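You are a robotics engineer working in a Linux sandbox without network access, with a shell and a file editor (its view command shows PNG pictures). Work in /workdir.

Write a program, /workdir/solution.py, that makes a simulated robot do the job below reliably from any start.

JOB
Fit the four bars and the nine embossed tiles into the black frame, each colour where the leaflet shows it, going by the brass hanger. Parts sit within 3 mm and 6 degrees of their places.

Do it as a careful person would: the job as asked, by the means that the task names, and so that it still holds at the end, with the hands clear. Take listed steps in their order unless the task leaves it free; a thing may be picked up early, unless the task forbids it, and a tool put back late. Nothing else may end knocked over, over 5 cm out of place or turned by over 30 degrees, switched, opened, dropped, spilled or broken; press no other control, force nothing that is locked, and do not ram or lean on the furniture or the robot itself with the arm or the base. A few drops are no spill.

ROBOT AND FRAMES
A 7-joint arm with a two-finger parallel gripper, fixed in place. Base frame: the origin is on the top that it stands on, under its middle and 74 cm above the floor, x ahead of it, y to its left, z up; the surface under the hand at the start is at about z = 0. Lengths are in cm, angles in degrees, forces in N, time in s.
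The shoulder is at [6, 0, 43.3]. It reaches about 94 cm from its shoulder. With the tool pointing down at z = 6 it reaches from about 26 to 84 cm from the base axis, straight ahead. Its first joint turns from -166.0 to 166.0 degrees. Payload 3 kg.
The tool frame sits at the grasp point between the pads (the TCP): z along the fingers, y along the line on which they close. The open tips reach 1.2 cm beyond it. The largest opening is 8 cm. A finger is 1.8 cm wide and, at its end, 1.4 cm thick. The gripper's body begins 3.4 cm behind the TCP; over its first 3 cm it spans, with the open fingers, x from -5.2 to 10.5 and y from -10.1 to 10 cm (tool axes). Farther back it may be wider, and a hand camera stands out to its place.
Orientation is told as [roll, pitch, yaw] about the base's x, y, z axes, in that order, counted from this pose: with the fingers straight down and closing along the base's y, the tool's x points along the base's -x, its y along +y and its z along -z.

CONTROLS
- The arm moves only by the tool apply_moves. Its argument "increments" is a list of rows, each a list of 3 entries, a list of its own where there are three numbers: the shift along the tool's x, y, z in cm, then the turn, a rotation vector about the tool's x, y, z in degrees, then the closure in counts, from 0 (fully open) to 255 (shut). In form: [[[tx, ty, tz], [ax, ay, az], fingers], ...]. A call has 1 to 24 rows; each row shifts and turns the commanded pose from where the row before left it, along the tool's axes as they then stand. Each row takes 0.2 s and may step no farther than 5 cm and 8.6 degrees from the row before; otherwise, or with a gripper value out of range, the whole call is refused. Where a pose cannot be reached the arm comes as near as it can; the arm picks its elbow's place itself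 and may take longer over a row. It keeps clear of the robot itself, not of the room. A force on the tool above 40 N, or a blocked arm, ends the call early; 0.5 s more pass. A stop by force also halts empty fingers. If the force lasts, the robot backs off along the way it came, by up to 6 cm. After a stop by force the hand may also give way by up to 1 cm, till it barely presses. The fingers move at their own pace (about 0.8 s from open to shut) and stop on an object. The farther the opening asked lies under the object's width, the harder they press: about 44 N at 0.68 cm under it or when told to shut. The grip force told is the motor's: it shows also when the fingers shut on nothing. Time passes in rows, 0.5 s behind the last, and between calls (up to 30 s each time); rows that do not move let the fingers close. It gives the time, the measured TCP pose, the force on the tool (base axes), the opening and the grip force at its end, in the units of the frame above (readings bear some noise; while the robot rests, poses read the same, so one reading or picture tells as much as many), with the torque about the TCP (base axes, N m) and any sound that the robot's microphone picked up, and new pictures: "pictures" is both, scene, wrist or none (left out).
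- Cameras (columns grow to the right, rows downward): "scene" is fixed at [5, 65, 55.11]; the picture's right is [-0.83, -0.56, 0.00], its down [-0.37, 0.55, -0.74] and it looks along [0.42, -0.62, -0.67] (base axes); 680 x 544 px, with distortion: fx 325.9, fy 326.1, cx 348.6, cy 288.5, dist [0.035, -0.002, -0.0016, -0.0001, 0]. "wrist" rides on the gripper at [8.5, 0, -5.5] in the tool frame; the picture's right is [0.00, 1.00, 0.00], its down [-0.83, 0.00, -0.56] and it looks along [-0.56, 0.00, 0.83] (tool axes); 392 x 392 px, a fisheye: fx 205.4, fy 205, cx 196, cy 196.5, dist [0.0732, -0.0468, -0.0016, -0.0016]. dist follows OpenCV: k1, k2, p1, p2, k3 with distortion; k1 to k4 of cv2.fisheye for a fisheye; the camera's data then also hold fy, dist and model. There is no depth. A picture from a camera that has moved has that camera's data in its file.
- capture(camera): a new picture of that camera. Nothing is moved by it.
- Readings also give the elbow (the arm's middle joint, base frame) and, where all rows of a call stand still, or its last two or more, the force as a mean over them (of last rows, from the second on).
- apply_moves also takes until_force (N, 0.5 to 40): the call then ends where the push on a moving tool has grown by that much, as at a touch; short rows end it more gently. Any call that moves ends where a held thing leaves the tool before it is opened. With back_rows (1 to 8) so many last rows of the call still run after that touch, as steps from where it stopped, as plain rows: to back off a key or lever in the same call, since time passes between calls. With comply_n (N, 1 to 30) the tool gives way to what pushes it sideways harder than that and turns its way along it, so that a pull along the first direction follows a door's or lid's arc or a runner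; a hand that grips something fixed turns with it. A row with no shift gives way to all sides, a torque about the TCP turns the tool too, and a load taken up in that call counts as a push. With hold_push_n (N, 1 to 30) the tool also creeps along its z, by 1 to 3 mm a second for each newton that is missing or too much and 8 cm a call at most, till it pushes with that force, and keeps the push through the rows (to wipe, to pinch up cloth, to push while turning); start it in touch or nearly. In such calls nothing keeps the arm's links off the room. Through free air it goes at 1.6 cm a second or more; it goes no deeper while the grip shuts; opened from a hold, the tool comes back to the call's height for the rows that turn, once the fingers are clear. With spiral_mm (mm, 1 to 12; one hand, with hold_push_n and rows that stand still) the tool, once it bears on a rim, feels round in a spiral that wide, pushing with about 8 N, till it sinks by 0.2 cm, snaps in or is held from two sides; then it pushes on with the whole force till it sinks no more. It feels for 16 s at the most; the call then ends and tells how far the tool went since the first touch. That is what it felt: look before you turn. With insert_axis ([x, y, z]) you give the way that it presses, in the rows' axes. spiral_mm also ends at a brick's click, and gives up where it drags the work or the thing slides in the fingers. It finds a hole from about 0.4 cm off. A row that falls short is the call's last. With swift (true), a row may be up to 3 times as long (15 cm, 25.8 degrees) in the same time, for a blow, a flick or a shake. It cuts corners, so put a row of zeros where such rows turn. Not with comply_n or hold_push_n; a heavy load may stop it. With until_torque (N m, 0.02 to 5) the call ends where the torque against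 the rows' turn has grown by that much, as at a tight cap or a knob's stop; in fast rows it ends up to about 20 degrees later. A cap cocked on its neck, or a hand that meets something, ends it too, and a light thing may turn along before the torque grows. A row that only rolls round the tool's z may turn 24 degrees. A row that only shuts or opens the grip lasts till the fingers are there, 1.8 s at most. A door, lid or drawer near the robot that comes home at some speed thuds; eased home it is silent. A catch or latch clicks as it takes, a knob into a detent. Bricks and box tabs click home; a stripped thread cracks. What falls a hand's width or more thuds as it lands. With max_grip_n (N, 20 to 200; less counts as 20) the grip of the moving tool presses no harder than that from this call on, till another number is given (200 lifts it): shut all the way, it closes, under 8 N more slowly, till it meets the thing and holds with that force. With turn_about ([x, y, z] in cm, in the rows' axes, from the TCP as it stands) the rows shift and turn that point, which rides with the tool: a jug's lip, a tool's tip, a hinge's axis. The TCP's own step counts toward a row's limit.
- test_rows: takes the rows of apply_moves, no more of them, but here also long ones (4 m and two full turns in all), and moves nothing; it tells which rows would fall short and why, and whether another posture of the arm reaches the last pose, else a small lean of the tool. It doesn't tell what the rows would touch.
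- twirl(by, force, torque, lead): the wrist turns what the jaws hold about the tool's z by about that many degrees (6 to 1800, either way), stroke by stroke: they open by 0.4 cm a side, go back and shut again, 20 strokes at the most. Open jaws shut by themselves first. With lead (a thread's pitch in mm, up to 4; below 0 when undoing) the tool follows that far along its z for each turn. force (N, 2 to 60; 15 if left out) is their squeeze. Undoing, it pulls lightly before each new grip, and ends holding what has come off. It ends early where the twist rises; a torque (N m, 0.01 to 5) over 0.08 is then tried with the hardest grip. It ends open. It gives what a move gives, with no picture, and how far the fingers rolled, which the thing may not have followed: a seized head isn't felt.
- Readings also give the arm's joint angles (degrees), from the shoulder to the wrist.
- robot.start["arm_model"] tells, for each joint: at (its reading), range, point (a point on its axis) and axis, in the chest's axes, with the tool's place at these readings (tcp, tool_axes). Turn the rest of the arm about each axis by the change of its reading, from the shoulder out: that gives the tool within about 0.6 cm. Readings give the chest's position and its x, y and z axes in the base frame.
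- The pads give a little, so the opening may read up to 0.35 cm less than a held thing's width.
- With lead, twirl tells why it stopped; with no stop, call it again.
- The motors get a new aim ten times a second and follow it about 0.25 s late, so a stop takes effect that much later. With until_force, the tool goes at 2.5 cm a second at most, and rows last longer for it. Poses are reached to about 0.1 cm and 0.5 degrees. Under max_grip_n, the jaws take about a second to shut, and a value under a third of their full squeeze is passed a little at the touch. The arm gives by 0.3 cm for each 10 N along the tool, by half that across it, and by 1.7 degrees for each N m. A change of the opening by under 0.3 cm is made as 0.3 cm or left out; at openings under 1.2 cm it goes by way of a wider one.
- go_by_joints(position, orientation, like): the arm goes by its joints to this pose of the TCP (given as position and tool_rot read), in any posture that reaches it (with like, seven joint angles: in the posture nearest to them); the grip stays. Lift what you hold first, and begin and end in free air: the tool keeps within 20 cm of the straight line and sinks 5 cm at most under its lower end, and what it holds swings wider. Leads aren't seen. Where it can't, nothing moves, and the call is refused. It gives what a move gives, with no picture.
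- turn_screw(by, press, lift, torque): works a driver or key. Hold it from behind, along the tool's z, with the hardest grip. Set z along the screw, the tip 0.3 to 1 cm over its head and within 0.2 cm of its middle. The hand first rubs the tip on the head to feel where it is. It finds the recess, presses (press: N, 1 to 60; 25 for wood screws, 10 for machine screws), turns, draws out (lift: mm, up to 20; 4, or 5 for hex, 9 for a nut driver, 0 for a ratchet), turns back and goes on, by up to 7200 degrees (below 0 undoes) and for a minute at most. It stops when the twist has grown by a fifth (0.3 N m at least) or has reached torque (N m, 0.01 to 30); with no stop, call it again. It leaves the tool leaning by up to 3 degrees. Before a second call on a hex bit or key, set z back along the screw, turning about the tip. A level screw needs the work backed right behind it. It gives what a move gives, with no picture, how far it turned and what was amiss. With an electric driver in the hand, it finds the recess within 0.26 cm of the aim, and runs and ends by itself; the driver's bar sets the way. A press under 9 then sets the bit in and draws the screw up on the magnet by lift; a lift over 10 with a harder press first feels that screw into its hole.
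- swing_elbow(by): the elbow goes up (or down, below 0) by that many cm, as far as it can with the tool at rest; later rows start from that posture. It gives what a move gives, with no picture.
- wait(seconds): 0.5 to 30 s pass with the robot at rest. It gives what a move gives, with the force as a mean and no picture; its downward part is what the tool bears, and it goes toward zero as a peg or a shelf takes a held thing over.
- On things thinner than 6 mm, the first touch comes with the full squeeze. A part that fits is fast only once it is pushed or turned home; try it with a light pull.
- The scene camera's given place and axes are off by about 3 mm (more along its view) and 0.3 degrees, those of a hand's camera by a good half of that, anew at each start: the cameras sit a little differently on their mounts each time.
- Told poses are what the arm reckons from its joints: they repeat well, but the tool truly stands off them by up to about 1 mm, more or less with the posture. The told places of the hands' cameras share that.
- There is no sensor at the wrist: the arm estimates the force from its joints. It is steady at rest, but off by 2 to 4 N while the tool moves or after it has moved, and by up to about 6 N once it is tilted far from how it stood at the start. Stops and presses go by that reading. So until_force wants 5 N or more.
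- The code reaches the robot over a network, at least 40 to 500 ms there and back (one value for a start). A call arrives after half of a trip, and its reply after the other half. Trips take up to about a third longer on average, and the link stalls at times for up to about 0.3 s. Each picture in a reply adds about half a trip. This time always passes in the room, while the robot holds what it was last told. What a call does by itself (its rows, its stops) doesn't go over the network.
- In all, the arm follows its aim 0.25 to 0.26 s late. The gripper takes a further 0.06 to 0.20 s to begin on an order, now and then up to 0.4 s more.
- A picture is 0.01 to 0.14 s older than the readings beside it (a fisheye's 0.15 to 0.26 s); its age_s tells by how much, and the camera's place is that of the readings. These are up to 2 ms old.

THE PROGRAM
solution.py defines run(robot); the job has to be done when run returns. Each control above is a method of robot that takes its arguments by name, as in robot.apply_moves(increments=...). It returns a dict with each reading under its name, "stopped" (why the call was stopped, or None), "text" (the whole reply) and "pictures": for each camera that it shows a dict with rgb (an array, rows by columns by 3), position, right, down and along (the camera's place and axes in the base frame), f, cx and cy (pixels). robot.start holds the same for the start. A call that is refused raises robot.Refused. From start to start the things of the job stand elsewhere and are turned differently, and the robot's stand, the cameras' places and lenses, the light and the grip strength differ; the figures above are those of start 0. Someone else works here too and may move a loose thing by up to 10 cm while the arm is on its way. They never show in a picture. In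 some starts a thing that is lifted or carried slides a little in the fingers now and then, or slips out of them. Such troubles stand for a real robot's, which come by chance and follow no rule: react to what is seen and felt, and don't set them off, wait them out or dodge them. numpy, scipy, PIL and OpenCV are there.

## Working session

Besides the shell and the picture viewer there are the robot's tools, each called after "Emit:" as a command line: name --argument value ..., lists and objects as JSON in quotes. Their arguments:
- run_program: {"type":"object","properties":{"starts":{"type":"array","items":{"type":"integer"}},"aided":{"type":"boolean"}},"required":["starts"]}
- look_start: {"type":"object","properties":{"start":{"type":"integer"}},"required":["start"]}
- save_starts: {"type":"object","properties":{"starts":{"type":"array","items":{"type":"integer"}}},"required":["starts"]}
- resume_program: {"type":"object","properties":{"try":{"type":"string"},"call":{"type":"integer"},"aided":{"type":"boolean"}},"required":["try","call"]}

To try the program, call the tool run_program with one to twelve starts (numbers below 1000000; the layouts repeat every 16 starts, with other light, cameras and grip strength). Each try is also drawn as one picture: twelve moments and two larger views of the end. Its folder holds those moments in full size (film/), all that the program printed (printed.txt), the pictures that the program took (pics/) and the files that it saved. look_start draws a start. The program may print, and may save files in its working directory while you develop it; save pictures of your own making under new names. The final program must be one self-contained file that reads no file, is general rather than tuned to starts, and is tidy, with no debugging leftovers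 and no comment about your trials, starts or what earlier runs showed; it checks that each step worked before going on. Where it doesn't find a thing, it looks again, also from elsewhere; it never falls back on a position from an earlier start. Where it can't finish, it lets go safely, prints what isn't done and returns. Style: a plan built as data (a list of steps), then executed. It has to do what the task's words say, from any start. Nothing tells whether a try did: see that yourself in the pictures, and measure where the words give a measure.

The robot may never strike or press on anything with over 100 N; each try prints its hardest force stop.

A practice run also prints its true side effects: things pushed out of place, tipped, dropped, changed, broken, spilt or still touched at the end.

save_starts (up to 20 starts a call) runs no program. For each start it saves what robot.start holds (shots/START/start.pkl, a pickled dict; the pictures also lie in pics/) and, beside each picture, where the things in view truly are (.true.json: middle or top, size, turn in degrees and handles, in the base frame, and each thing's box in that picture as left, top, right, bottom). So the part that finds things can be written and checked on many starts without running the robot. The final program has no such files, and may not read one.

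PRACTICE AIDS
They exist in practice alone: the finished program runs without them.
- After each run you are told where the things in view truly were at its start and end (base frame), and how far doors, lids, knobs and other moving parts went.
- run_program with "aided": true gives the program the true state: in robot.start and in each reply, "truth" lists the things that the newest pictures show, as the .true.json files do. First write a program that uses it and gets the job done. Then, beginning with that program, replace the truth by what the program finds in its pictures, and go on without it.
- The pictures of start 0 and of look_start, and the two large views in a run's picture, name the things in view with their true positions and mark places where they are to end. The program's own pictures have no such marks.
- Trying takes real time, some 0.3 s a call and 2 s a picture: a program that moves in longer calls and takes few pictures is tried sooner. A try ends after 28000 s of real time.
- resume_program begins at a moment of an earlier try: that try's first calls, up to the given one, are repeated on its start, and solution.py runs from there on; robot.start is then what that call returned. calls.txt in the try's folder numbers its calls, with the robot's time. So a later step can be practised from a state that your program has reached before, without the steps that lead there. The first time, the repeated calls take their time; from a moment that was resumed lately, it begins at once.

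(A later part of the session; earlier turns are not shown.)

```bash
cd /workdir && cat src/b_vision.py
```

```text
# ---------------------------------------------------------------- pictures

HUES = {"red": (0, 0.5), "orange": (26, 0.66), "yellow": (50, 0.6), "green": (106, 0.4), "teal": (182, 0.42),
        "blue": (227, 0.42), "purple": (270, 0.33), "pink": (327, 0.28)}     # hue, least saturation
COLOURS = [*HUES, "silver"]


def above(values, level, softness):
    return np.clip(0.5 + (values - level) / (2 * softness), 0, 1)


def blur(image, width):
    return cv2.GaussianBlur(image, (0, 0), width)


def sample(image, pixels):
    """The image's values at any stack of (column, row) places."""
    pixels = np.asarray(pixels, np.float32)
    flat = np.resize(pixels, (-(-pixels.size // 2048), 1024, 2))
    values = cv2.remap(image, flat, None, cv2.INTER_LINEAR).reshape((-1,) + image.shape[2:])
    return values[:pixels.size // 2].reshape(pixels.shape[:-1] + image.shape[2:])


def grid(xs, ys, z=0.0):
    return np.stack(np.broadcast_arrays(np.asarray(xs)[:, None], np.asarray(ys)[None], z), -1)


class Camera:
    """What is learnt about the hand camera in a run: its colour cast and the error of its told place."""

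    def __init__(self):
        self.white = np.ones(3, np.float32)
        self.error = np.zeros(6)

    def balance(self, views):
        """Takes the brightest neutral area, the leaflet's paper, for white."""
        pixels = np.concatenate([view.raw[view.clear > 0] for view in views])
        least = pixels.min(1)
        self.white = np.median(pixels[least >= np.percentile(least, 98.5)], 0)


class View:
    """One fisheye picture of the hand camera."""

    def __init__(self, camera, picture, tool, opening):
        self.camera, self.tool = camera, tool
        self.raw = picture["rgb"].astype(np.float32) / 255
        self.linear = self.raw ** 1.8
        self.unlined = cv2.morphologyEx(self.linear, cv2.MORPH_CLOSE, np.ones((3, 3)))      # without engraved lines
        self.told = pose(picture["position"])
        axes = np.transpose([picture[name] for name in ("right", "down", "along")])
        self.told[:3, :3] = Rotation.from_matrix(axes).as_matrix()
        self.focal = np.array([picture["f"], picture["fy"]])
        self.middle = np.array([picture["cx"], picture["cy"]])
        self.angles = np.linspace(0, 1.3, 600)
        self.radii = self.angles * np.polyval([*picture["dist"][3::-1], 1], self.angles ** 2)
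        self.clear = self.free_pixels(opening)
        self.maps = {}

    @property
    def pose(self):
        return self.told @ pose(*self.camera.error.reshape(2, 3))

    def project(self, points, camera_pose=None):
        T = self.pose if camera_pose is None else camera_pose
        seen = (points - T[:3, 3]) @ T[:3, :3]
        aside = np.hypot(seen[..., 0], seen[..., 1]) + 1e-9
        radius = np.interp(np.arctan2(aside, seen[..., 2]), self.angles, self.radii, right=9)
        return seen[..., :2] * (radius / aside)[..., None] * self.focal + self.middle

    def rays(self, pixels):
        aside = (pixels - self.middle) / self.focal
        angle = np.interp(np.linalg.norm(aside, axis=-1, keepdims=True), self.radii, self.angles)
        return np.concatenate([unit(aside) * np.sin(angle), np.cos(angle)], -1) @ self.pose[:3, :3].T

    def cast(self, solids, pixels):
        """For each pixel: how far off the nearest of the (shape, pose) solids is, and which face of which."""
        rays, eye = self.rays(pixels).reshape(-1, 3), self.pose[:3, 3]
        depth, face = np.full(len(rays), np.inf), np.full(len(rays), -1.0)
        for number, (shape, T) in enumerate(solids, 1):
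            far, which = shape.cast((eye - T[:3, 3]) @ T[:3, :3], rays @ T[:3, :3])
            face = np.where(far < depth, 10000 * number + which, face)
            depth = np.minimum(far, depth)
        return depth.reshape(pixels.shape[:-1]), face.reshape(pixels.shape[:-1])

    def free_pixels(self, opening):
        """1 where the picture shows the room, 0 on the hand and outside the lens's circle."""
        rows, columns = self.raw.shape[:2]
        pixels = grid(np.arange(0.5, rows, 2), np.arange(0.5, columns, 2))[..., 1::-1]
        hand = [(HAND, self.tool)] + [(FINGER, T) for T in finger_poses(self.tool, opening)]
        free = np.isinf(self.cast(hand, pixels)[0]) & (np.linalg.norm((pixels - self.middle) / self.focal, axis=-1) < 1.03)
        free = cv2.resize(free.astype(np.float32), (columns, rows), interpolation=cv2.INTER_NEAREST)
        return cv2.erode(free, np.ones((5, 5)), borderValue=0)

    def shows(self, pixels):
        return sample(self.clear, pixels) > 0.99

    def likeness(self, kind):
        """For each pixel, from 0 to 1: how much it looks like that kind of thing."""
        if kind not in self.maps:
            rgb = blur(self.raw, 0.7) / self.camera.white
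            hue, saturation, value = cv2.split(cv2.cvtColor(rgb, cv2.COLOR_RGB2HSV))
            if kind in HUES:
                middle, least = HUES[kind]
                like = above(-np.abs(wrap(hue - middle)), -13 if middle < 60 else -22, 4) * above(saturation, least, 0.06)
            elif kind == "silver":
                grain = blur(np.abs(np.log((value + 0.05) / (blur(value, 2) + 0.05))), 2.5)
                like = above(-saturation, -0.14, 0.04) * above(value, 0.33, 0.08) * (0.4 + 0.6 * above(grain, 0.025, 0.012))
            elif kind == "paper":
                like = above(-saturation, -0.1, 0.05) * above(value, 0.6, 0.1)
            elif kind == "wood":
                like = above(-np.abs(hue - 35), -16, 4) * above(saturation, 0.16, 0.04)
            elif kind == "pale":
                like = above(np.log(rgb[..., 0] + rgb[..., 1] + 0.1), 0.4, 0.5)
            else:
                like = above(-np.log(value + 0.05), 0.7, 0.6)
            self.maps[kind] = like.astype(np.float32)
        return self.maps[kind]


# ---------------------------------------------------------------- finding things

FLAT_SPREAD = (1, 1, 0.01, 0.01, 0.01, 3)      # how far a pose may be off: x, y, z, then the turns about them
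FRAME_SPREAD = (1, 1, 0.03, 0.1, 0.1, 5)
LOOSE_SPREAD = {TILE: (0.5, 0.5, 0.4, 7, 7, 12), DARK_BAR: (1, 0.4, 0.3, 2, 3, 3), PALE_BAR: (1, 0.4, 0.3, 2, 3, 3)}
HELD_SPREAD = (0.5, 0.05, 0.3, 0.7, 5, 0.5)
SEATED_SPREAD = (0.15, 0.15, 0.3, 3, 3, 2)


def sweep(thing, views, searched):
    """Contrasts and rough poses of a thing that lies flat, best first, from a top view of the searched ground."""
    cell, shape = 0.25, thing.shape
    origin, level, period, step = {FRAME: (0, 1.5, 90, 3), TILE: (BOARD + 1.1, 0, 90, 15),
                                   DARK_BAR: (BOARD + 0.6, -0.1, 180, 3), PALE_BAR: (BOARD + 0.6, 0.1, 180, 3)}[shape]
    ground = grid(np.arange(5, 66, cell), np.arange(-42, 88, cell), origin + level)
    total, weights = 0, 1e-9
    for view in views:
        pixels = view.project(ground)
        weight = view.shows(pixels) * (20 / np.linalg.norm(ground - view.pose[:3, 3], axis=-1)) ** 8
        total, weights = total + weight * sample(view.likeness(thing.kind), pixels), weights + weight
    top_view = (total / weights).astype(np.float32)
    span = np.arange(-13, 13.1, cell)
    scores = []
    for yaw in range(0, period, step):
        points = carry(spin(-yaw), grid(span, span, level).reshape(-1, 3))
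        gap = shape.distance(points)
        beside = (gap > 0.5) & (gap < 1.4)
        inside, left, right = [cv2.filter2D(top_view, -1, (mask / mask.sum()).reshape(len(span), -1))
                               for mask in (gap < 0, beside & (points[:, 1] > 0), beside & (points[:, 1] < 0))]
        scores.append(inside - np.maximum(left, right))
    best, yaws = np.max(scores, 0), np.argmax(scores, 0) * step
    best[(cv2.erode(weights, np.ones((9, 9))) < 1e-4) | ~searched(ground)] = 0
    peaks = np.argwhere((best > 0.08) & (best == cv2.dilate(best, np.ones((11, 11)))))
    return [(best[i, j], pose((*ground[i, j, :2], origin), (0, 0, yaws[i, j])))
            for i, j in sorted(peaks, key=lambda peak: -best[*peak])]


def outline_match(thing, poses, views, width):
    """For a stack of poses: the contrast across the thing's outline, and the share of the outline in sight."""
    shape = TILE_FACE if thing.kind == "silver" else thing.shape      # its sides mirror what lies round it
    pick = slice(None, None, -(-len(shape.points) // 160))
    points, normals = shape.points[pick], [normal[pick] for normal in shape.normals]
    inner, outer = [carry(poses, points + side * width * sum(normals)) for side in (-1, 1)]
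    total = seen = outline = 0
    for view in views:
        eye = carry(inverse(poses), view.pose[None, :3, 3])
        first, second = [((eye - points) * normal).sum(-1) > 0 for normal in normals]
        pixels = view.project(inner), view.project(outer)
        counted = (first != second) & view.shows(pixels[0]) & view.shows(pixels[1])
        likes, colours = [[sample(image, p) for p in pixels] for image in (view.likeness(thing.kind), view.raw)]
        step = np.minimum(np.linalg.norm(colours[0] - colours[1], axis=-1), 0.25)
        total += ((np.minimum(likes[0] - likes[1], 0.6) + 1.6 * step) * counted).sum(-1)
        seen, outline = seen + counted.sum(-1), outline + (first != second).sum(-1)
    return total / (seen + 0.1 * outline), seen / outline


def search(thing, views, guess, spread, widths=(0.55, 0.45, 0.35, 0.3, 0.25, 0.2, 0.15, 0.12), count=400):
    """The pose near a guess whose outline suits the pictures best, by ever narrower random trials."""
    random = np.random.default_rng(0)
    spread = np.asarray(spread, float)
    middle, scatter = np.zeros(6), np.eye(6)
    for width in widths:
        trials = random.multivariate_normal(middle, scatter, count)
        poses = guess @ pose((trials * spread)[:, :3], (trials * spread)[:, 3:])
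        merit = outline_match(thing, poses, views, width)[0] - 0.004 * (trials ** 2).sum(1)
        best = trials[np.argsort(-merit)[:30]]
        middle, scatter = best.mean(0), 1.3 * np.cov(best.T) + 0.002 * np.eye(6)
    return guess @ pose(*(middle * spread).reshape(2, 3))


def edge_marks(shape, T, view, solids, reach):
    """Edge samples that show free of other edges: their numbers, places in the picture, normals and strengths."""
    points = carry(T, shape.points)
    pixels = view.project(points)
    across = unit(view.project(points + 0.01 * shape.tangents @ T[:3, :3].T) - pixels)[:, ::-1] * (1, -1)
    numbers = np.flatnonzero(view.shows(pixels + 2 * across) & view.shows(pixels - 2 * across))
    if len(numbers):
        probes = pixels[numbers, None] + across[numbers, None] * np.array([-3, -0.05, 0.05, 3])[:, None]
        depth, face = view.cast([(shape, T)] + solids, probes)
        in_front = np.abs(depth[:, 1:3].min(1) - np.linalg.norm(points[numbers] - view.pose[:3, 3], axis=1)) < 0.4
        own = np.round(face / 10000) == 1
        face = np.where((own[:, 1] != own[:, 2])[:, None] & own, 0, face)
        numbers = numbers[in_front & (face[:, 0] == face[:, 1]) & (face[:, 1] != face[:, 2]) & (face[:, 2] == face[:, 3])]
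    pixels, across = pixels[numbers], across[numbers]
    if not len(numbers):
        return numbers, pixels, across, np.zeros(0)
    if shape is TILE:       # its face is patterned: the outermost step is the edge
        across *= np.sign(((pixels - view.project(carry(T, np.array([[0, 0, 1.0]])))) * across).sum(1, keepdims=True))
    shift, strength = find_steps(view.unlined if shape is TILE else view.linear, pixels, across, reach, shape is TILE)
    return numbers, pixels + shift[:, None] * across, across, strength


def find_steps(image, pixels, across, reach, outermost):
    """How far across from each pixel the colour makes a step, and how plain the step is, from 0 to 1."""
    steps, rows = np.arange(-reach - 1.5, reach + 1.6, 0.5), np.arange(len(pixels))
    lines, ahead = pixels[:, None] + steps[:, None] * across[:, None], across[:, None, ::-1] * (-1, 1)
    profile = np.mean([sample(image, lines + shift * ahead) for shift in (-2, -1, 0, 1, 2)], 0)
    slope = np.linalg.norm(profile[:, 4:] - profile[:, :-4], axis=-1)
    peaks = slope[:, 1:-1] * (slope[:, 1:-1] >= slope[:, :-2]) * (slope[:, 1:-1] > slope[:, 2:])
    merit = peaks * np.exp(-(steps[3:-3] / reach) ** 2)
    if outermost:
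        farther = np.maximum.accumulate(peaks[:, :0:-1], axis=1)[:, ::-1]
        merit[:, :-1] *= np.where(farther > 0.3 * peaks[:, :-1], 0.1, 1)
    at = 1 + merit.argmax(1)
    before, peak, after = slope[rows, at - 1], slope[rows, at], slope[rows, at + 1]
    shift = steps[at + 2] + 0.25 * np.clip((after - before) / np.maximum(2 * peak - before - after, 1e-6), -1, 1)
    return shift, peaks.any(1) * np.clip(peak / (np.linalg.norm(profile[rows, at + 2], axis=-1) + 0.05) / 0.4, 0, 1)


def fit_edges(shape, start, views, prior, spread, solids=(), reaches=(4, 2.5, 2, 1.5), camera_spread=None):
    """Moves a pose, and if asked the camera's error too, till the shape's edges lie on those in the pictures.

    Gives the pose and the share of the edge samples that found an edge close by."""
    camera = views[0].camera
    values = offsets(inverse(prior) @ start)
    if camera_spread:
        values, spread = np.r_[values, camera.error], [*spread, *camera_spread]

    def misses(values):
        T = prior @ pose(values[:3], values[3:6])
        if camera_spread:
            camera.error = values[6:]
        return np.concatenate([((view.project(carry(T, shape.points[numbers])) - found) * across).sum(1)
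                               for view, (numbers, found, across, _) in zip(views, marks)])

    for reach in reaches:
        T = prior @ pose(values[:3], values[3:6])
        marks = [edge_marks(shape, T, view, list(solids), reach) for view in views]
        strength = np.concatenate([mark[3] for mark in marks])
        miss = misses(values)
        slopes = np.array([(misses(values + step) - miss) / 0.01 for step in 0.01 * np.diag(spread)])
        change = np.zeros(len(values))
        for leeway in np.geomspace(reach, reach / 5, 8):
            weighted = slopes * strength ** 2 / (1 + ((miss + change @ slopes) / leeway) ** 2)
            change = -np.linalg.solve(weighted @ slopes.T + 0.5 * np.eye(len(values)),
                                      weighted @ miss + 0.5 * values / spread)
        values = values + change * spread
        miss = misses(values)
    return prior @ pose(values[:3], values[3:6]), np.sum((np.abs(miss) < 0.8) & (strength > 0.25)) / (len(miss) + 5)


@dataclass
class Sighting:
    pose: np.ndarray
    grade: float        # from 0 to 1: how well the pictures bear it out


def best_of(sightings):
    return max(sightings, key=lambda sighting: sighting.grade, default=Sighting(None, 0))


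def sight(thing, views, start, prior, spread, solids, favour=1.0):
    T, support = fit_edges(thing.shape, start, views, prior, spread, solids, (3, 2, 1.5))
    return Sighting(T, favour * support * outline_match(thing, T[None], views, 0.2)[0][0])


def sight_near(thing, views, guess, spread, solids):
    return best_of(sight(thing, views, start, guess, spread, solids)
                   for start in (guess, search(thing, views, guess, spread)))


def sight_lying(part, views, guess, spread, solids):
    """A loose part near a guess; it is taken to lie flat on the table or a board unless it plainly does not."""
    sightings = [sight_near(part, views, guess, spread, solids)]
    T = sightings[0].pose
    view = min(views, key=lambda view: apart(view.pose, T))
    ray = T[:3, 3] - view.pose[:3, 3]
    could_lean = tilt(T) > np.degrees(BOARD / np.linalg.norm(2 * part.shape.high[:2]))
    round_it = carry(levelled(T), part.shape.points + np.sign(part.shape.points) * 0.8) * (1, 1, 0)
    round_it = view.project(round_it)
    bare = view.shows(round_it) & np.isinf(view.cast([(part.shape, T)] + solids, round_it)[0])
    wood = np.mean([0.6, *sample(view.likeness("wood"), round_it)[bare]])
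    for ground, likely in ((0, wood > 0.5), (BOARD, wood < 0.8)):
        rise = ground + part.shape.high[2] - T[2, 3]
        if likely and abs(rise) < 0.9:
            flat = pose(ray * rise / ray[2]) @ levelled(T)
            sightings.append(sight(part, views, flat, flat, FLAT_SPREAD, solids, 1.1 if could_lean else 1.6))
    return best_of(sightings)


def hanger_turn(T, views, scale=1.0, height=0.5):
    """The quarter turn that points the x axis of a frame at T to its hanger, or None where that is not plain."""
    angles = np.radians(np.arange(-100, 101, 10))
    ring = 0.55 * np.stack([np.cos(angles), np.sin(angles), 0 * angles], -1)
    rings = scale * (ring + grid([9.55], [0, -1.9, 1.9], height)[0, :, None])
    scores = []
    for side in range(4):
        contrasts = []
        for view in views:
            pixels = view.project(carry(T @ spin(90 * side), rings))
            colours = np.log(sample(view.raw, pixels) + 0.05)
            _, green, blue = (colours[0] - colours[1:]).T
            if view.shows(pixels).all():
                contrasts.append(np.percentile((green - blue + 0.5 * np.abs(green)).min(1), 40))
        scores.append(np.mean(contrasts) if contrasts else 0)
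    second, best = np.sort(scores)[-2:]
    note("hanger", np.array(scores))  # dev
    return spin(90 * np.argmax(scores)) if best > max(0.055, 2 * second) else None


def find_leaflet(leaflet, views):
    feet = pose(grid(np.arange(36, 64), np.arange(-15, 60, 1.5), 0.5).reshape(-1, 3))
    best, guess = 0, None
    for yaw in range(-20, 21, 4):
        poses = feet @ spin(yaw) @ pose(turn=(0, LEAFLET_LEAN, 0))
        merits = np.prod(outline_match(leaflet, poses, views, 0.8), 0)
        if merits.max() > best:
            best, guess = merits.max(), poses[merits.argmax()]
    if guess is None:
        return None
    spread = (0.7, 1.5, 0.3, 1, 2, 2)
    T, support = fit_edges(LEAFLET, search(leaflet, views, guess, spread), views, guess, spread)
    note("leaflet", offsets(T), support)  # dev
    return T if support > 0.6 else None


def read_leaflet(T, view):
    """From the drawing "from above": the colour of each cell, and whether the pale bars run towards the hanger."""
    scale = 0.506
    span = np.linspace(-8.2, 8.2, 21)
    sides = np.concatenate([carry(spin(90 * side), grid([8.2, 9.6], span)) for side in range(4)], 1)
    corner = grid(np.arange(4, 9, 0.1), np.arange(-18, -12, 0.1)).reshape(-1, 3)
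    drawings = T @ pose(turn=(0, -90, 0)) @ pose(corner)
    wall, paper = [sample(view.likeness("dark"), view.project(carry(drawings, scale * line))).mean(1) for line in sides]
    drawing = drawings[np.argmax(wall - paper)]
    turn = hanger_turn(drawing, [view], scale, 0)
    if turn is None or not view.shows(view.project(carry(drawing, scale * sides))).all():
        return None

    def looks(kind, points):
        return sample(view.likeness(kind), view.project(carry(drawing @ turn, scale * points))).mean()

    cells = list(itertools.product((1, 0, -1), repeat=2))
    patch = np.linspace(-1.2, 1.2, 7)
    likes = np.array([[looks(colour, grid(PITCH * row + patch, PITCH * column + patch)) for colour in COLOURS]
                      for row, column in cells])
    chosen = linear_sum_assignment(likes, maximize=True)
    stripes = grid(span * 0.8, [-PITCH / 2, PITCH / 2])
    note("cells", likes[chosen], looks("pale", stripes), looks("pale", stripes[..., [1, 0, 2]]))  # dev
    if np.sort(likes[chosen])[1] < 0.3:
        return None
    return ({cells[cell]: COLOURS[colour] for cell, colour in zip(*chosen)},
            looks("pale", stripes) > looks("pale", stripes[..., [1, 0, 2]]))
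```

```bash
cd /workdir && cat src/c_arm.py src/d_bench.py
```

```text
# ---------------------------------------------------------------- the arm

SHOULDER = np.array([6.0, 0.0, 43.3])
YAW_MIDDLE = 45      # the middle of the wrist's range, counted from the way the arm points
FULL_OPENING = 8.0


def azimuth(T):
    x, y, _ = T[:3, 3] - SHOULDER
    return np.degrees(np.arctan2(y, x))


def cramp(T):
    """By how much the wrist comes nearer to the shoulder than the elbow likes."""
    wrist = backed(T, 20.7)[:3, 3] - SHOULDER
    inward = np.cross(T[:3, 2], np.cross(wrist * (1, 1, 0), T[:3, 2]))
    return max(0.0, 22 - np.linalg.norm(wrist - 8.8 * unit(inward)))


def yaw_and_lean(T):
    """Splits a tool pose's turn into a yaw that the wrist can wind to and the lean that is left."""
    turn = Rotation.from_matrix((T @ TOOL_DOWN)[:3, :3])
    yaw = 2 * np.degrees(np.arctan2(*turn.as_quat()[2:]))
    middle = azimuth(T) + YAW_MIDDLE
    return middle + wrap(yaw - middle), offsets(spin(-yaw) @ T @ TOOL_DOWN)[3:]


def between(start, end, step=4.5, turn=8.0):
    """Tool poses on a straight line after start, up to end."""
    (yaw0, lean0), (yaw1, lean1) = yaw_and_lean(start), yaw_and_lean(end)
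    shift = end[:3, 3] - start[:3, 3]
    count = int(max(np.linalg.norm(shift) / step, (abs(yaw1 - yaw0) + np.linalg.norm(lean1 - lean0)) / turn)) + 1
    return [pose(start[:3, 3] + t * shift, (0, 0, yaw0 + t * (yaw1 - yaw0)))
            @ pose(turn=lean0 + t * (lean1 - lean0)) @ TOOL_DOWN for t in np.arange(1, count + 1) / count]


def along(stops, **pace):
    return [T for start, end in zip(stops, stops[1:]) for T in between(start, end, **pace)]


class Arm:
    """Moves the tool to poses in the base frame and keeps the last readings."""

    def __init__(self, robot):
        self.robot = robot
        self.reading = robot.start
        self.aim = self.tool
        self.asked = FULL_OPENING

    @property
    def tool(self):
        T = pose(self.reading["position"])
        T[:3, :3] = Rotation.from_euler("xyz", self.reading["tool_rot"], degrees=True).as_matrix()
        return T @ TOOL_DOWN

    @property
    def opening(self):
        return self.reading["opening"]

    @property
    def twisted(self):
        """Whether the elbow has swung far to one side, from where little is in reach."""
        return abs(self.reading["joint angles"][2]) > 75

    def holds(self, part):
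        return abs(self.opening - part.width + 0.1) < 0.35

    def rows(self, poses):
        closure = int(round(255 * (1 - self.asked / FULL_OPENING)))
        steps = [offsets(inverse(a) @ b).tolist() for a, b in zip([self.aim] + poses, poses)]
        return [[step[:3], step[3:], closure] for step in steps]

    def reaches(self, stops):
        try:
            answer = self.robot.test_rows(increments=self.rows(along([self.aim, *stops], step=25, turn=60)))
        except self.robot.Refused:
            return False
        return "fall short" not in answer["text"]

    def move(self, *stops, step=4.5, turn=8.0, rest=0, picture=False, **guards):
        """Goes through the stops and rests for some rows; tells whether it got there."""
        poses = along([self.aim, *stops], step=step, turn=turn)
        poses += (poses[-1:] or [self.aim]) * rest
        while poses:
            batch, poses = poses[:24], poses[24:]
            extra = {"pictures": "wrist"} if picture and not poses else {}
            self.reading = self.robot.apply_moves(increments=self.rows(batch), **guards, **extra)
            self.aim = batch[-1]
            if self.reading["stopped"] or "out of reach" in self.reading["text"]:
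                self.aim = self.tool
                return False
        if apart(self.aim, self.tool) > 0.2:
            self.aim = self.tool
        return True

    def grip(self, opening):
        self.asked = opening
        self.move(rest=1)
        self.move(rest=2)

    def unfold(self):
        """Takes up the plain posture, elbow high and wrist straight, where the tool is."""
        way, (yaw, _) = azimuth(self.aim), yaw_and_lean(self.aim)
        turn = Rotation.from_matrix((self.aim @ TOOL_DOWN)[:3, :3]).as_euler("xyz", degrees=True)
        try:
            self.reading = self.robot.go_by_joints(position=self.aim[:3, 3].tolist(), orientation=turn.tolist(),
                                                   like=[way, 0, 0, 160, 0, 20, way - yaw])
        except self.robot.Refused:
            return
        self.aim = self.tool

# ---------------------------------------------------------------- room to move

class Bench:
    """What is known of the things on the table, and the room that they leave the hand."""

    def __init__(self):
        self.leaflet = Thing("paper", LEAFLET)
        self.frame = Thing("dark", FRAME)
        self.parts = [Thing(kind, shape) for kind, shape in [("dark", DARK_BAR), ("pale", PALE_BAR)] * 2]
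        self.parts += [Thing(colour, TILE) for colour in COLOURS]
        self.hanger_seen = False

    def put_frame(self, T):
        self.frame.pose = T
        for part in self.parts:
            if part.slot is not None:
                part.pose = T @ part.slot

    def fitted_at(self, T):
        """The fitted parts as they would lie with the frame at T."""
        return [(part.shape, T @ part.slot) for part in self.parts if part.slot is not None]

    def solids(self, but=None):
        return [(thing.shape, thing.pose) for thing in [self.frame, *self.parts]
                if thing is not but and thing.pose is not None]

    def gap(self, points, but=None):
        """How near the points come to the table and the things that lie on it."""
        nearest = points[:, 2].min()
        for shape, T in self.solids(but):
            local = (points - T[:3, 3]) @ T[:3, :3]
            local = local[((local > shape.low - 1.5) & (local < shape.high + 1.5)).all(1)]
            if len(local):
                nearest = min(nearest, shape.distance(local).min())
        return nearest

    def vacant(self, part, T):
        """Whether the core of a part at T is mostly outside the things known so far."""
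        core = carry(T, grid(np.linspace(-0.7, 0.7, 9) * part.shape.high[0], [0]).reshape(-1, 3))
        return np.mean([self.gap(point[None], part) > 0 for point in core]) > 0.6

    def spare(self, tool, opening, held=None, grip=None, margin=0.15):
        """The room that the hand, and a part held at grip, have beyond their margins; below 0 means too near."""
        body = carry(tool, HAND_POINTS)
        tips = np.concatenate([carry(T, FINGER.points) for T in finger_poses(tool, opening)])
        if grip is not None:
            tips = np.concatenate([tips, carry(tool @ grip, held.shape.points)])
        everything = np.concatenate([body, tips])
        spares = [STAND.distance(everything).min() - 0.6, body[:, 2].min() - BOARD - 0.6,
                  self.gap(body, held) - 0.35 - margin, self.gap(tips, held) - margin]
        if self.leaflet.pose is not None:
            spares.append(LEAFLET_BULK.distance(carry(inverse(self.leaflet.pose), everything)).min() - 0.9)
        return min(spares)

    def clear(self, stops, *hand, least=0.0, **margin):
        return all(self.spare(T, *hand, **margin) >= least for T in reversed(along(stops, step=2, turn=10)))

    def routes(self, start, goal, *hand):
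        """Lists of stops that lead clear of everything to the goal, low and direct ones first."""
        least = min(0, self.spare(start, *hand, margin=0.5), self.spare(goal, *hand, margin=0.5)) - 0.05
        ends = np.array([start[2, 3], goal[2, 3]])
        profiles = {tuple(levels) for levels in (ends, [min(ends)] * 2, [max(ends)] * 2)}
        found = []
        for rise, lane, (first, last) in itertools.product((0, 1.5, 5), (None, 33, 29, 38), profiles):
            stops = [moved_to(start, x, first + rise) for x in (None, lane)]
            stops += [moved_to(goal, x, last + rise) for x in (lane, None)] + [goal]
            stops = [T for T, before in zip(stops, [start] + stops) if not np.allclose(T, before)] or [goal]
            way = along([start, *stops], step=4, turn=20)
            found.append((rise + 0.15 * len(way) + 0.3 * sum(map(cramp, way)), stops))
        for _, stops in sorted(found, key=lambda entry: entry[0]):
            if self.clear([start, *stops], *hand, least=least, margin=0.5):
                yield stops

    def open_ground(self, ground):
        """Where on the ground a thing may lie: off the robot's stand and the leaflet."""
        points = ground.reshape(-1, 3)
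        free = STAND.distance(points * (1, 1, 0) + (0, 0, 8)) > 1
        if self.leaflet.pose is not None:
            ahead, aside, _ = carry(inverse(levelled(self.leaflet.pose)), points).T
            free &= (ahead < -0.5) | (np.abs(aside) > 23 + ahead)
        return free.reshape(ground.shape[:-1])

    def free_spots(self, part, near, views):
        """Poses on level ground with room all round where a part can be set down for a while, nearest first."""
        length, width, half_height = part.shape.high + (1, 1, 0)
        patch = grid(np.linspace(-length, length, 15), np.linspace(-width, width, 7), BOARD).reshape(-1, 3)
        spots = []
        for x, y, yaw in itertools.product(range(26, 40, 2), range(-24, 70, 2), (0,) if part.shape is TILE else (0, 90)):
            points = carry(pose((x, y, 0), (0, 0, yaw)), patch)
            view = min(views, key=lambda view: abs(view.pose[1, 3] - y))
            pixels = view.project(points)
            wood = sample(view.likeness("wood"), pixels).mean()
            if abs(wood - 0.5) > 0.46 and view.shows(pixels).all() and self.gap(points + (0, 0, 0.8), part) > 1.4:
                spots.append(pose((x, y, half_height + (BOARD if wood < 0.5 else 0)), (0, 0, yaw)))
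        return sorted(spots, key=lambda T: apart(T, near) + 3 * abs(T[0, 3] - 32))


# ---------------------------------------------------------------- grasps

LOOK_BACK = 6.0      # the hand looks at a part from this far behind its grasp
CARRY = {TILE: 4.0, DARK_BAR: 3.0, PALE_BAR: 3.0}     # height of a carried part's underside
ENTRY = [(-0.18, -0.18, -0.3, 1, 1),     # shifts towards the corner, depth, shares of the roll and of the pitch
         (-0.18, -0.18, 0.21, 1, 1),
         (0.14, -0.18, 0.21, 1, 1),
         (0.19, -0.18, 0.21, 1, 0),
         (0.19, 0.16, 0.21, 1, 0),
         (0.19, 0.24, 0.3, 0, 0)]


@dataclass
class Transfer:
    """A way to take a part and set it down."""
    source: np.ndarray      # the part's pose, turned so that the fingers close along its y
    hold: np.ndarray        # the open tool in the part's axes
    grip: np.ndarray        # the part in the shut tool's axes
    goal: np.ndarray        # the part's pose when set down
    opening: float = None
    drop: float = None      # it is let go this far above the goal
    approach: list = None   # the stops up to the place to look from
    stops: list = None      # the stops from there to where it is let go


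def holds(shape):
    """Cost, hold and grip of each way to put the pads on the sides of a part."""
    leans = [(0, pitch) for pitch in (0, 10, -10, 20, -20, 28, -28, 36, -36)]
    shifts, depths = (0, 0.8, -0.8), (1.3, 0.7)
    if shape is not TILE:
        leans += itertools.product((8, -8, 15, -15), (0, 10, -10))
        shifts, depths = shifts + (5.4, -5.4), (0.9,)
    for (roll, pitch), shift, depth in itertools.product(leans, shifts, depths):
        heel = 0.95 * np.sin(np.radians(abs(pitch)))
        if depth - heel > 0.52:
            hold = backed(pose((shift, 0, shape.high[2] - depth + heel), (0, pitch, 0)) @ TOOL_DOWN, 1.2)
            cost = 0.1 * abs(pitch) + 0.3 * abs(roll) + 1.5 * np.sqrt(abs(shift)) + 3 * (depths[0] - depth)
            yield cost, pose((0, 0, 0.012 * abs(roll)), (roll, 0, 0)) @ hold, inverse(hold)


def winding(*tools):
    """A cost for turning the wrist from each of these poses to the next, and for nearing its ends."""
    yaws = np.array([yaw_and_lean(T)[0] - azimuth(T) - YAW_MIDDLE for T in tools])
    return np.abs(np.diff(yaws)).sum() / 200 + np.maximum(np.abs(yaws[1:]) - 135, 0).sum() / 10


def lifted(part, tool, grip):
    """The tool drawn back along its fingers till the part is at carrying height."""
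    low = carry(tool @ grip, part.shape.corners)[:, 2].min()
    return backed(tool, max(CARRY[part.shape] - low, 1.5) / -tool[2, 2])


def hovering(part, goal, grip):
    """The tool with the part at carrying height over its goal."""
    return raised(goal, CARRY[part.shape] - goal[2, 3] - part.shape.low[2]) @ inverse(grip)


def release_opening(part):
    return part.width + 0.7


def lowest_drop(bench, part, goal, grip, drops=(0.05, 0.3, 0.5, 0.7, 0.9), margin=0.15):
    """How far above its goal a part has to be let go for the fingers to clear its neighbours; None if too far."""
    for drop in drops:
        stops = [raised(goal, drop + height) @ inverse(grip) for height in (6, 0)]
        if bench.clear(stops, release_opening(part), part, margin=margin):
            return drop
    return None


def entry(part, goal, corner):
    """Poses that dip one corner of a part into its place, slide it against the two walls there and level it."""
    roll, pitch = (5, 5) if part.shape is TILE else (14, 1.6)
    x, y = corner
    pivot = part.shape.high * (x, y, -1)
    return [goal @ pose(pivot + (x * ahead, y * aside, RIM - FLOOR - depth), (-y * roll * rolled, x * pitch * pitched, 0))
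            @ pose(-pivot) for ahead, aside, depth, rolled, pitched in ENTRY]


def transfers(bench, part, goals, start, opening, shunned):
    """Ways to bring a part to one of the goals that touch nothing else, best first."""
    queue, widths = [], {}
    for turn, (cost, hold, grip) in itertools.product(part.turns, holds(part.shape)):
        source = part.pose @ turn
        cost += 5 * sum(apart(source @ hold, T) < 1 and np.linalg.norm(offsets(inverse(T) @ source @ hold)[3:]) < 7 for T in shunned)
        for goal in [goal @ turn for goal in goals for turn in part.turns]:
            tools = backed(source @ hold, LOOK_BACK), hovering(part, goal, grip)
            heapq.heappush(queue, (cost + winding(start, *tools) + 0.1 * sum(map(cramp, tools)), len(queue),
                                   Transfer(source, hold, grip, goal)))
    while queue:
        cost, number, way = heapq.heappop(queue)
        grasp = way.source @ way.hold
        look, lift = backed(grasp, LOOK_BACK), lifted(part, grasp, way.grip)
        if way.drop is None:
            if grasp.tobytes() not in widths:
                widths[grasp.tobytes()] = next((part.width + play for play in (1.4, 0.8)
                                                if bench.clear([look, grasp], part.width + play)), None)
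            way.opening = widths[grasp.tobytes()]
            way.drop = way.opening and lowest_drop(bench, part, way.goal, way.grip)
            if way.drop:
                heapq.heappush(queue, (cost + 2 * way.drop + 2 * (part.width + 1.4 - way.opening), number, way))
            continue
        way.approach = next(bench.routes(start, look, max(opening, way.opening)), None)
        carriage = next(bench.routes(lift, hovering(part, way.goal, way.grip), part.width, part, way.grip), None)
        if way.approach and carriage:
            way.stops = [grasp, lift, *carriage, raised(way.goal, way.drop) @ inverse(way.grip)]
            yield way
```

```bash
cd /workdir && cat src/e_job.py src/f_plan.py src/g_run.py
```

```text
# ---------------------------------------------------------------- skills

class Job:
    def __init__(self, robot):
        self.arm, self.camera, self.bench = Arm(robot), Camera(), Bench()
        self.held = self.grip = self.origin = None
        self.layout = None
        self.overview, self.surveys = [], 0
        self.shunned = []       # grasps that were tried in vain

    # ------------------------------------------------------------ getting about

    @property
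    def hand(self):
        return (self.held.width, self.held, self.grip) if self.held else (max(self.arm.opening, self.arm.asked),)

    def go(self, *stops, **options):
        if not self.arm.move(*stops, **options):
            raise Failed(self.arm.reading["stopped"] or "the arm fell short")

    def look(self, *stops):
        self.go(*stops, rest=3, picture=True)
        return View(self.camera, self.arm.reading["pictures"]["wrist"], self.arm.tool, self.arm.opening)

    def route(self, goal):
        """Stops that lead to the goal, clear of everything and within reach, or None."""
        routes = itertools.islice(self.bench.routes(self.arm.aim, goal, *self.hand), 4)
        return next((stops for stops in routes if self.arm.reaches(stops)), None)

    def sure_route(self, goal):
        stops = self.route(goal)
        if stops is None:
            self.unfold()
            stops = self.route(goal)
        if stops is None:
            raise Failed("no clear way for the hand")
        return stops

    def unfold(self):
        """Goes up into free air and straightens the arm's posture there."""
        y = np.clip(self.arm.aim[1, 3], -12, 50)
        x = SHOULDER[0] + np.sqrt(max(30 ** 2 - y ** 2, 24 ** 2))
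        for yaw in (yaw_and_lean(self.arm.aim)[0], 60, 0):
            stops = self.route(tool_pose((x, y, 18), yaw))
            if stops:
                self.go(*stops)
                break
        if self.arm.tool[2, 3] > 15:
            self.arm.unfold()
        note("unfolded", np.round(self.arm.reading["joint angles"]))  # dev

    def back_off(self):
        """Lets go and draws the hand up."""
        if self.arm.asked == 0 and self.arm.opening > 0.5:
            self.arm.grip(min(self.arm.opening + 0.8, FULL_OPENING))
        self.held = self.grip = None
        self.arm.move(backed(self.arm.aim, max(8 - self.arm.aim[2, 3], 0)), step=2)

    # ------------------------------------------------------------ looking

    def take_stock(self):
        """Looks over the whole table and finds the leaflet, the frame and the loose parts."""
        self.survey()
        leaflet = self.bench.leaflet
        if leaflet.pose is None:
            self.camera.balance(self.overview)
        found = find_leaflet(leaflet, self.overview)
        leaflet.pose = leaflet.pose if found is None else found
        if leaflet.pose is None:
            raise Failed("the leaflet is not in sight")
        self.find_frame()
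        self.find_parts()

    def survey(self):
        """Pictures of the whole table from above; each survey takes them from other places than the last."""
        shift, yaw = ((0, 0), (-6, 20), (6, -20))[self.surveys % 3]
        self.surveys += 1
        places = [tool_pose((x, y + shift, 25), yaw, 12) for x, y in ((35, -10), (35, 12), (32, 34), (28, 56))]
        if self.arm.aim[1, 3] > 23:
            places.reverse()
        self.arm.asked = FULL_OPENING
        if self.bench.leaflet.pose is None:
            self.go(raised(self.arm.aim, max(29 - self.arm.aim[2, 3], 1)))
            self.overview = [self.look(place) for place in places]
        else:
            self.overview = [self.look(*self.sure_route(place)) for place in places]

    def find_frame(self):
        """Finds the frame in the survey; where it is new there, studies it for its hanger and the camera's error."""
        bench, frame = self.bench, self.bench.frame
        guesses = [guess for _, guess in sweep(frame, self.overview, bench.open_ground)[:3]]
        if frame.pose is not None:
            guesses = [frame.pose] + [frame.turned_like(guess, frame.pose) for guess in guesses]
        fits = [fit_edges(FRAME, guess, self.overview, guess, FRAME_SPREAD, bench.fitted_at(guess), (5, 3, 2))
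                for guess in guesses]
        T, support = max(fits, key=lambda fit: fit[1], default=(None, 0))
        note("frame in survey", np.array([fit[1] for fit in fits]))  # dev
        if support < 0.5:
            raise Failed("the frame is not in sight")
        if bench.hanger_seen and apart(T, frame.pose) < 0.6 and abs(wrap(heading(T) - heading(frame.pose))) < 3:
            return
        bench.hanger_seen = False
        bench.put_frame(T)
        views = []
        for yaw in azimuth(T) + np.array([-70, 5, 80, 155]):
            stops = self.route(tool_pose((*T[:2, 3], 11), yaw) @ pose((-2.5, 0, 0)))
            if stops:
                views.append(self.look(*stops))
        if len(views) < 2:
            raise Failed("the frame can't be seen from all round")
        T, support = fit_edges(FRAME, T, views, moved_to(levelled(T), z=0), FRAME_SPREAD, bench.fitted_at(T),
                               (8, 5, 3, 2, 1.5), (0.2,) * 3 + (0.25,) * 3)
        turn = hanger_turn(T, views)
        note("frame", len(views), offsets(T), support, self.camera.error)  # dev
        if support < 0.65 or turn is None:
            raise Failed("the frame's hanger is not in sight")
        bench.hanger_seen = True
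        bench.put_frame(T @ turn)

    def find_parts(self):
        """Finds the loose parts in the survey, those of plain colours first."""
        bench = self.bench
        loose = sorted((part for part in bench.parts if part.slot is None), key=lambda part: part.kind not in HUES)
        for part in loose:
            part.pose = None
        rough = {}
        for part in loose:
            if part.kind not in rough:
                rough[part.kind] = sweep(part, self.overview, bench.open_ground)
            guesses = ((contrast, guess) for contrast, guess in rough[part.kind] if bench.vacant(part, guess))
            sightings = []
            for contrast, guess in itertools.islice(guesses, 4):
                seen = sight_lying(part, self.overview, guess, LOOSE_SPREAD[part.shape], bench.solids())
                if bench.vacant(part, seen.pose) and contrast * seen.grade > (0.1 if part.shape is TILE else 0.06):
                    sightings.append(Sighting(seen.pose, contrast * seen.grade))
            part.pose = best_of(sightings).pose
            note(part.name, part.pose is not None and offsets(part.pose), np.array([f.grade for f in sightings]))  # dev

    def read_leaflet(self):
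        T = self.bench.leaflet.pose
        for ahead, aside, pitch in ((-6, -15, -10), (-8, -12, 0), (-4, -18, -15)):
            stops = self.route(levelled(T) @ tool_pose((ahead, aside, 17.5), 0, pitch))
            self.layout = stops and read_leaflet(T, self.look(*stops))
            if self.layout:
                return
        raise Failed("the leaflet can't be read")

    def see_frame(self, view):
        """Brings the frame's pose up to date from a close picture."""
        frame = self.bench.frame
        flat = moved_to(levelled(frame.pose), z=0)
        T, support = fit_edges(FRAME, flat, [view], flat, FRAME_SPREAD, self.bench.solids(frame), (7, 5, 3, 2, 1.5))
        note("  frame", offsets(inverse(frame.pose) @ T), support)  # dev
        if support < 0.55:
            raise Failed("the frame is not where it was")
        self.bench.put_frame(T)

    def see_grip(self, view):
        """Measures how the part lies in the fingers."""
        part, solids = self.held, self.bench.solids(self.held)
        guess, spread = view.tool @ self.grip, np.array(HELD_SPREAD)
        sightings = [sight(part, [view], guess, guess, spread * (0.3, 1, 0.3, 1, 0.3, 1), solids, 1.1),
                     sight_near(part, [view], guess, spread, solids)]
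        slid = sight_near(part, [view], guess, spread * (2.5, 1, 2, 1, 3, 1), solids)
        seen = best_of(sightings + [Sighting(slid.pose, 0.85 * slid.grade)])
        note("  grip", offsets(inverse(guess) @ seen.pose), np.array([s.grade for s in sightings + [slid]]))  # dev
        if seen.grade < 0.12:
            raise Failed(f"the {part.name} is not seen in the fingers")
        part.pose, self.grip = seen.pose, inverse(view.tool) @ seen.pose

    def looks_seated(self, part, view):
        place = self.bench.frame.pose @ part.slot
        T, support = fit_edges(part.shape, place, [view], place, SEATED_SPREAD, self.bench.solids(part), (4, 3, 2, 1.5))
        off = inverse(place) @ T
        note("  seat", part.name, offsets(off), support)  # dev
        return support > 0.6 and np.abs(off[:3, 3]).max() < 0.27 and np.ptp(carry(off, part.shape.corners[1::2])[:, 2]) < 0.3

    # ------------------------------------------------------------ handling

    def choose(self, part, goals):
        """The best way to bring a part to one of the goals that the arm can follow, or None."""
        ways = transfers(self.bench, part, goals, self.arm.aim, self.arm.opening, self.shunned)
        return next((way for way in itertools.islice(ways, 25) if self.arm.reaches(way.approach + way.stops)), None)

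    def pick(self, part, goals):
        """Takes a part in a way that suits one of the goals and gives that goal; None if there is no such way."""
        arm, bench = self.arm, self.bench
        for _ in range(4):
            way = self.choose(part, goals())
            if way is None:
                return None
            note(part.name, offsets(way.hold @ TOOL_DOWN), way.opening, way.drop, arm.reading["time_s"])  # dev
            self.shunned.append(way.source @ way.hold)
            arm.asked = way.opening
            view = self.look(*way.approach)
            self.shunned.pop()
            spread = 0.6 * np.array(LOOSE_SPREAD[part.shape])
            seen = sight_lying(part, [view], way.source, spread, bench.solids(part))
            note("  seen", offsets(inverse(way.source) @ seen.pose), tilt(seen.pose), seen.grade, np.round(arm.reading["joint angles"]))  # dev
            if seen.grade < 0.2 or apart(seen.pose, way.source) > 1.2:
                raise Failed(f"the {part.name} is not where it was")
            part.pose = self.origin = seen.pose
            grasp = seen.pose @ way.hold
            lift = lifted(part, grasp, way.grip)
            if bench.clear([arm.aim, backed(grasp, 3.5), grasp], way.opening, margin=0.05) and arm.reaches([grasp, lift]):
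                break
        else:
            return None
        self.shunned.append(grasp)
        self.go(backed(grasp, 3.5))
        self.go(grasp, step=0.5, until_force=8)
        arm.grip(0)
        if not arm.holds(part):
            raise Failed(f"the fingers missed the {part.name}")
        self.shunned.pop()
        self.held, self.grip, part.pose = part, way.grip, None
        self.go(lift, step=1.5)
        return way.goal

    def insert(self, slot):
        """Eases the held part into its place in the frame and lets go."""
        arm, part, bench = self.arm, self.held, self.bench
        aside = pose((2.2 if part.shape is DARK_BAR else 0, 0, 0))      # so that its end shows against the floor
        for attempt in range(4):
            view = self.look(*self.sure_route(hovering(part, bench.frame.pose @ slot @ aside, self.grip)))
            self.see_grip(view)
            self.see_frame(view)
            goal = bench.frame.pose @ slot
            drop = lowest_drop(bench, part, goal, self.grip, np.arange(0.05, 1, 0.1), 0.1)
            if drop is None:
                raise Failed(f"the {part.name} lies askew in the fingers")
            went_in = self.ease_in(goal, drop, attempt)
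            if not arm.holds(part):
                raise Failed(f"the {part.name} has left the fingers")
            if went_in:
                arm.grip(release_opening(part))
                self.held = self.grip = None
                part.slot, part.pose = slot, goal
                return
            self.go(raised(arm.aim, 1.5), step=0.7)
        raise Failed(f"the {part.name} does not go in")

    def ease_in(self, goal, drop, attempt):
        """One try to get the held part down to where it is let go; each try leads with another corner."""
        arm, part = self.arm, self.held
        push = np.array([1, 1]) * (-1 if part.shape is TILE else 1)      # bars and tiles nudge the frame opposite ways
        corners = sorted(itertools.product((1, -1), repeat=2), key=lambda corner: -push @ goal[:2, :2] @ corner)
        for corner in corners[attempt:] + corners[:attempt]:
            stops = [T @ inverse(self.grip) for T in entry(part, goal, corner)]
            stops = [moved_to(stops[0], z=arm.aim[2, 3] + 0.2), *stops]
            if self.bench.clear([arm.aim, *stops], part.width, part, margin=0.0) and arm.reaches(stops):
                break
        else:
            corner = None  # dev
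            stops = [raised(goal, RIM - FLOOR + height) @ inverse(self.grip) for height in (1, 0.3)]
        self.go(*stops[:2], step=1)
        if not all(arm.move(stop, step=0.15, turn=3, until_force=12) for stop in stops[2:]):
            note("  entry stopped", corner, np.array(arm.reading["wrist_force"]))  # dev
            return False
        bottom = moved_to(stops[-1], z=(raised(goal, drop) @ inverse(self.grip))[2, 3])
        for sways in ((), (0, -0.12, 0.12, -0.2, 0.2, 0)):
            arm.move(*[raised(arm.aim, -0.12) @ pose((sway, 0, 0)) for sway in sways], step=0.05)
            arm.move(bottom, step=0.15, until_force=5)
            left = arm.tool[2, 3] - bottom[2, 3]
            note("  in", corner, drop, left, np.array(arm.reading["wrist_force"]))  # dev
            if left < (0.15 if part.shape is TILE else 0.3):
                return True
            if not arm.holds(part):
                break
        return False

    def set_down(self, spots):
        """Puts the held part down on the first of the spots that the hand can get to."""
        arm, part = self.arm, self.held
        now = arm.aim @ self.grip
        for goal in [part.turned_like(spot, now) @ turn for turn in part.turns for spot in spots]:
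            stops = lowest_drop(self.bench, part, goal, self.grip, [0.05]) and self.route(hovering(part, goal, self.grip))
            if stops:
                self.go(*stops)
                break
        note("set down", offsets(arm.aim @ self.grip))  # dev
        arm.move(raised(arm.aim, -carry(arm.aim @ self.grip, part.shape.corners)[:, 2].min() - 0.3), step=0.3, until_force=5)
        part.pose = arm.tool @ self.grip
        self.back_off()

    def let_go(self):
        """Puts down what the fingers still hold, on free ground or where it came from, and draws the hand up."""
        part = self.held
        if part:
            self.arm.move(rest=3)
            if self.arm.holds(part):
                self.arm.move(lifted(part, self.arm.aim, self.grip), step=1.5)
            if self.arm.holds(part):
                self.set_down([*self.bench.free_spots(part, self.arm.aim, self.overview)[:12:3], self.origin])
        self.back_off()

    def feels_seated(self, part):
        """Presses a part down with the shut fingers and tells whether its top is then as high as it should be."""
        arm = self.arm
        for shift in (0,) if part.shape is TILE else (-PITCH, PITCH):
            top = self.bench.frame.pose @ part.slot @ pose((shift, 0, part.shape.high[2]))
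            tips = (top @ spin(yaw) @ pose(turn=(0, pitch, 0)) @ TOOL_DOWN for pitch in (0, 15, -15) for yaw in range(0, 360, 90))
            arm.asked = 0
            for tip in tips:
                stops = self.route(backed(tip, 4.5))
                if stops and arm.reaches([*stops, backed(tip, 1.2)]):
                    break
            else:
                raise Failed(f"the {part.name} can't be reached")
            self.go(*stops, rest=3)
            arm.move(backed(tip, 0.6), step=0.2, until_force=10)
            proud = (arm.tool @ pose((0, 0, 1.2)))[2, 3] - top[2, 3]
            note("  press", part.name, proud)  # dev
            self.back_off()
            if abs(proud) > 0.3:
                return False
        return True

    def confirm(self, part, views):
        """Makes sure, by sight or else by touch, that a fitted part sits home; if not, it counts as loose again."""
        if not any(self.looks_seated(part, view) for view in views) and not self.feels_seated(part):
            part.slot = None
            raise Failed(f"the {part.name} does not sit in its place")

    # ------------------------------------------------------------ the steps

    def fit(self, kind, slot):
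        """Fits a part of this kind at this pose in the frame's axes."""
        bench = self.bench
        if any(part.slot is not None and np.allclose(np.abs(inverse(slot) @ part.slot)[:3, 3], 0, atol=0.5) for part in bench.parts):
            return
        parts = [part for part in bench.parts if part.kind == kind and part.slot is None and part.pose is not None]
        if not parts:
            raise Failed("the part is not in sight")
        part = min(parts, key=lambda part: apart(part.pose, bench.frame.pose))
        if self.arm.twisted:
            self.unfold()
        goal = self.pick(part, lambda: [bench.frame.pose @ slot])
        if goal is None:
            self.unfold()
            goal = self.pick(part, lambda: [bench.frame.pose @ slot])
        if goal is None:
            note("staging")  # dev
            spot = self.pick(part, lambda: bench.free_spots(part, part.pose, self.overview)[:9:4])
            if spot is not None:
                self.set_down([spot])
                goal = self.pick(part, lambda: [bench.frame.pose @ slot])
        if goal is None:
            self.shunned.clear()
            raise Failed(f"there is no way to take the {part.name}")
        self.insert(inverse(bench.frame.pose) @ goal)
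        self.shunned.clear()
        view = self.look(backed(self.arm.aim, 5.5))
        self.see_frame(view)
        self.confirm(part, [view])

    def inspect(self):
        """Checks from two sides that every tile still sits in its place."""
        T, views = self.bench.frame.pose, []
        self.arm.asked = FULL_OPENING
        for yaw in azimuth(T) + np.array([0, 90]):
            views.append(self.look(*self.sure_route(tool_pose((*T[:2, 3], 12), yaw) @ pose((-2.5, 0, 0)))))
            self.see_frame(views[-1])
        for part in self.bench.parts:
            if part.shape is TILE and part.slot is not None:
                self.confirm(part, views)

    def recover(self):
        self.let_go()
        self.take_stock()

    def retire(self):
        """Leaves the hand empty and well clear of everything."""
        self.let_go()
        if self.arm.aim[2, 3] < 18:
            self.go(*self.sure_route(tool_pose((33, self.arm.aim[1, 3], 20), yaw_and_lean(self.arm.aim)[0])))

# ---------------------------------------------------------------- the plan

@dataclass
class Step:
    name: str
    skill: Callable         # a method of Job; it raises Failed unless it has seen or felt that it worked
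    details: tuple = ()
    vital: bool = True      # the later steps can't be done without it


OPENING = [Step("look over the table", Job.take_stock), Step("read the leaflet", Job.read_leaflet)]
CLOSING = [Step("clear the hand", Job.retire)]


def building_plan(colours, pale_towards_hanger):
    """The leaflet's order: dark bars, pale bars, then the tiles row by row from the hanger's side.

    The places are in the frame's axes, whose x points to the hanger."""
    yaw = 0 if pale_towards_hanger else 90
    plan = [Step(f"fit the {which} {kind} bar", Job.fit, (kind, spin(turn) @ pose((0, side * PITCH / 2, FLOOR + 0.6))))
            for kind, turn in (("dark", yaw - 90), ("pale", yaw)) for which, side in (("first", 1), ("second", -1))]
    for row, column in itertools.product((1, 0, -1), (1, -1, 0)):
        colour, slot = colours[row, column], pose((PITCH * row, PITCH * column, FLOOR + 1.1))
        plan.append(Step(f"fit the {colour} tile", Job.fit, (colour, slot), vital=False))
    return plan


def attempt(job, step, tries=6):
    """Does a step; after a mishap the hand is freed and the table looked over before the next try."""
    for number in range(tries):
        try:
            if number:
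                job.recover()
            step.skill(job, *step.details)
            return True
        except Failed as trouble:
            print(f"Trouble at '{step.name}': {trouble}")
    return False


def execute(job, plan):
    """Does the steps in their order and gives those that are left undone."""
    undone = []
    for number, step in enumerate(plan):
        if not attempt(job, step):
            if step.vital:
                return undone + plan[number:]
            undone.append(step)
    return undone


def run(robot):
    job = Job(robot)
    undone = execute(job, OPENING)
    if not undone:
        plan = building_plan(*job.layout) + [Step("check the panel", Job.inspect, vital=False)]
        for _ in range(2):
            undone = execute(job, plan)
            if all(part.slot is not None for part in job.bench.parts):
                break
    undone += execute(job, CLOSING)
    missing = [part.name for part in job.bench.parts if part.slot is None]
    if missing or undone:
        print("Not done:", ", ".join([step.name for step in undone]) or "-", "| not in the frame:", ", ".join(missing) or "-")
    else:
        print("All four bars and nine tiles sit in the frame.")
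```

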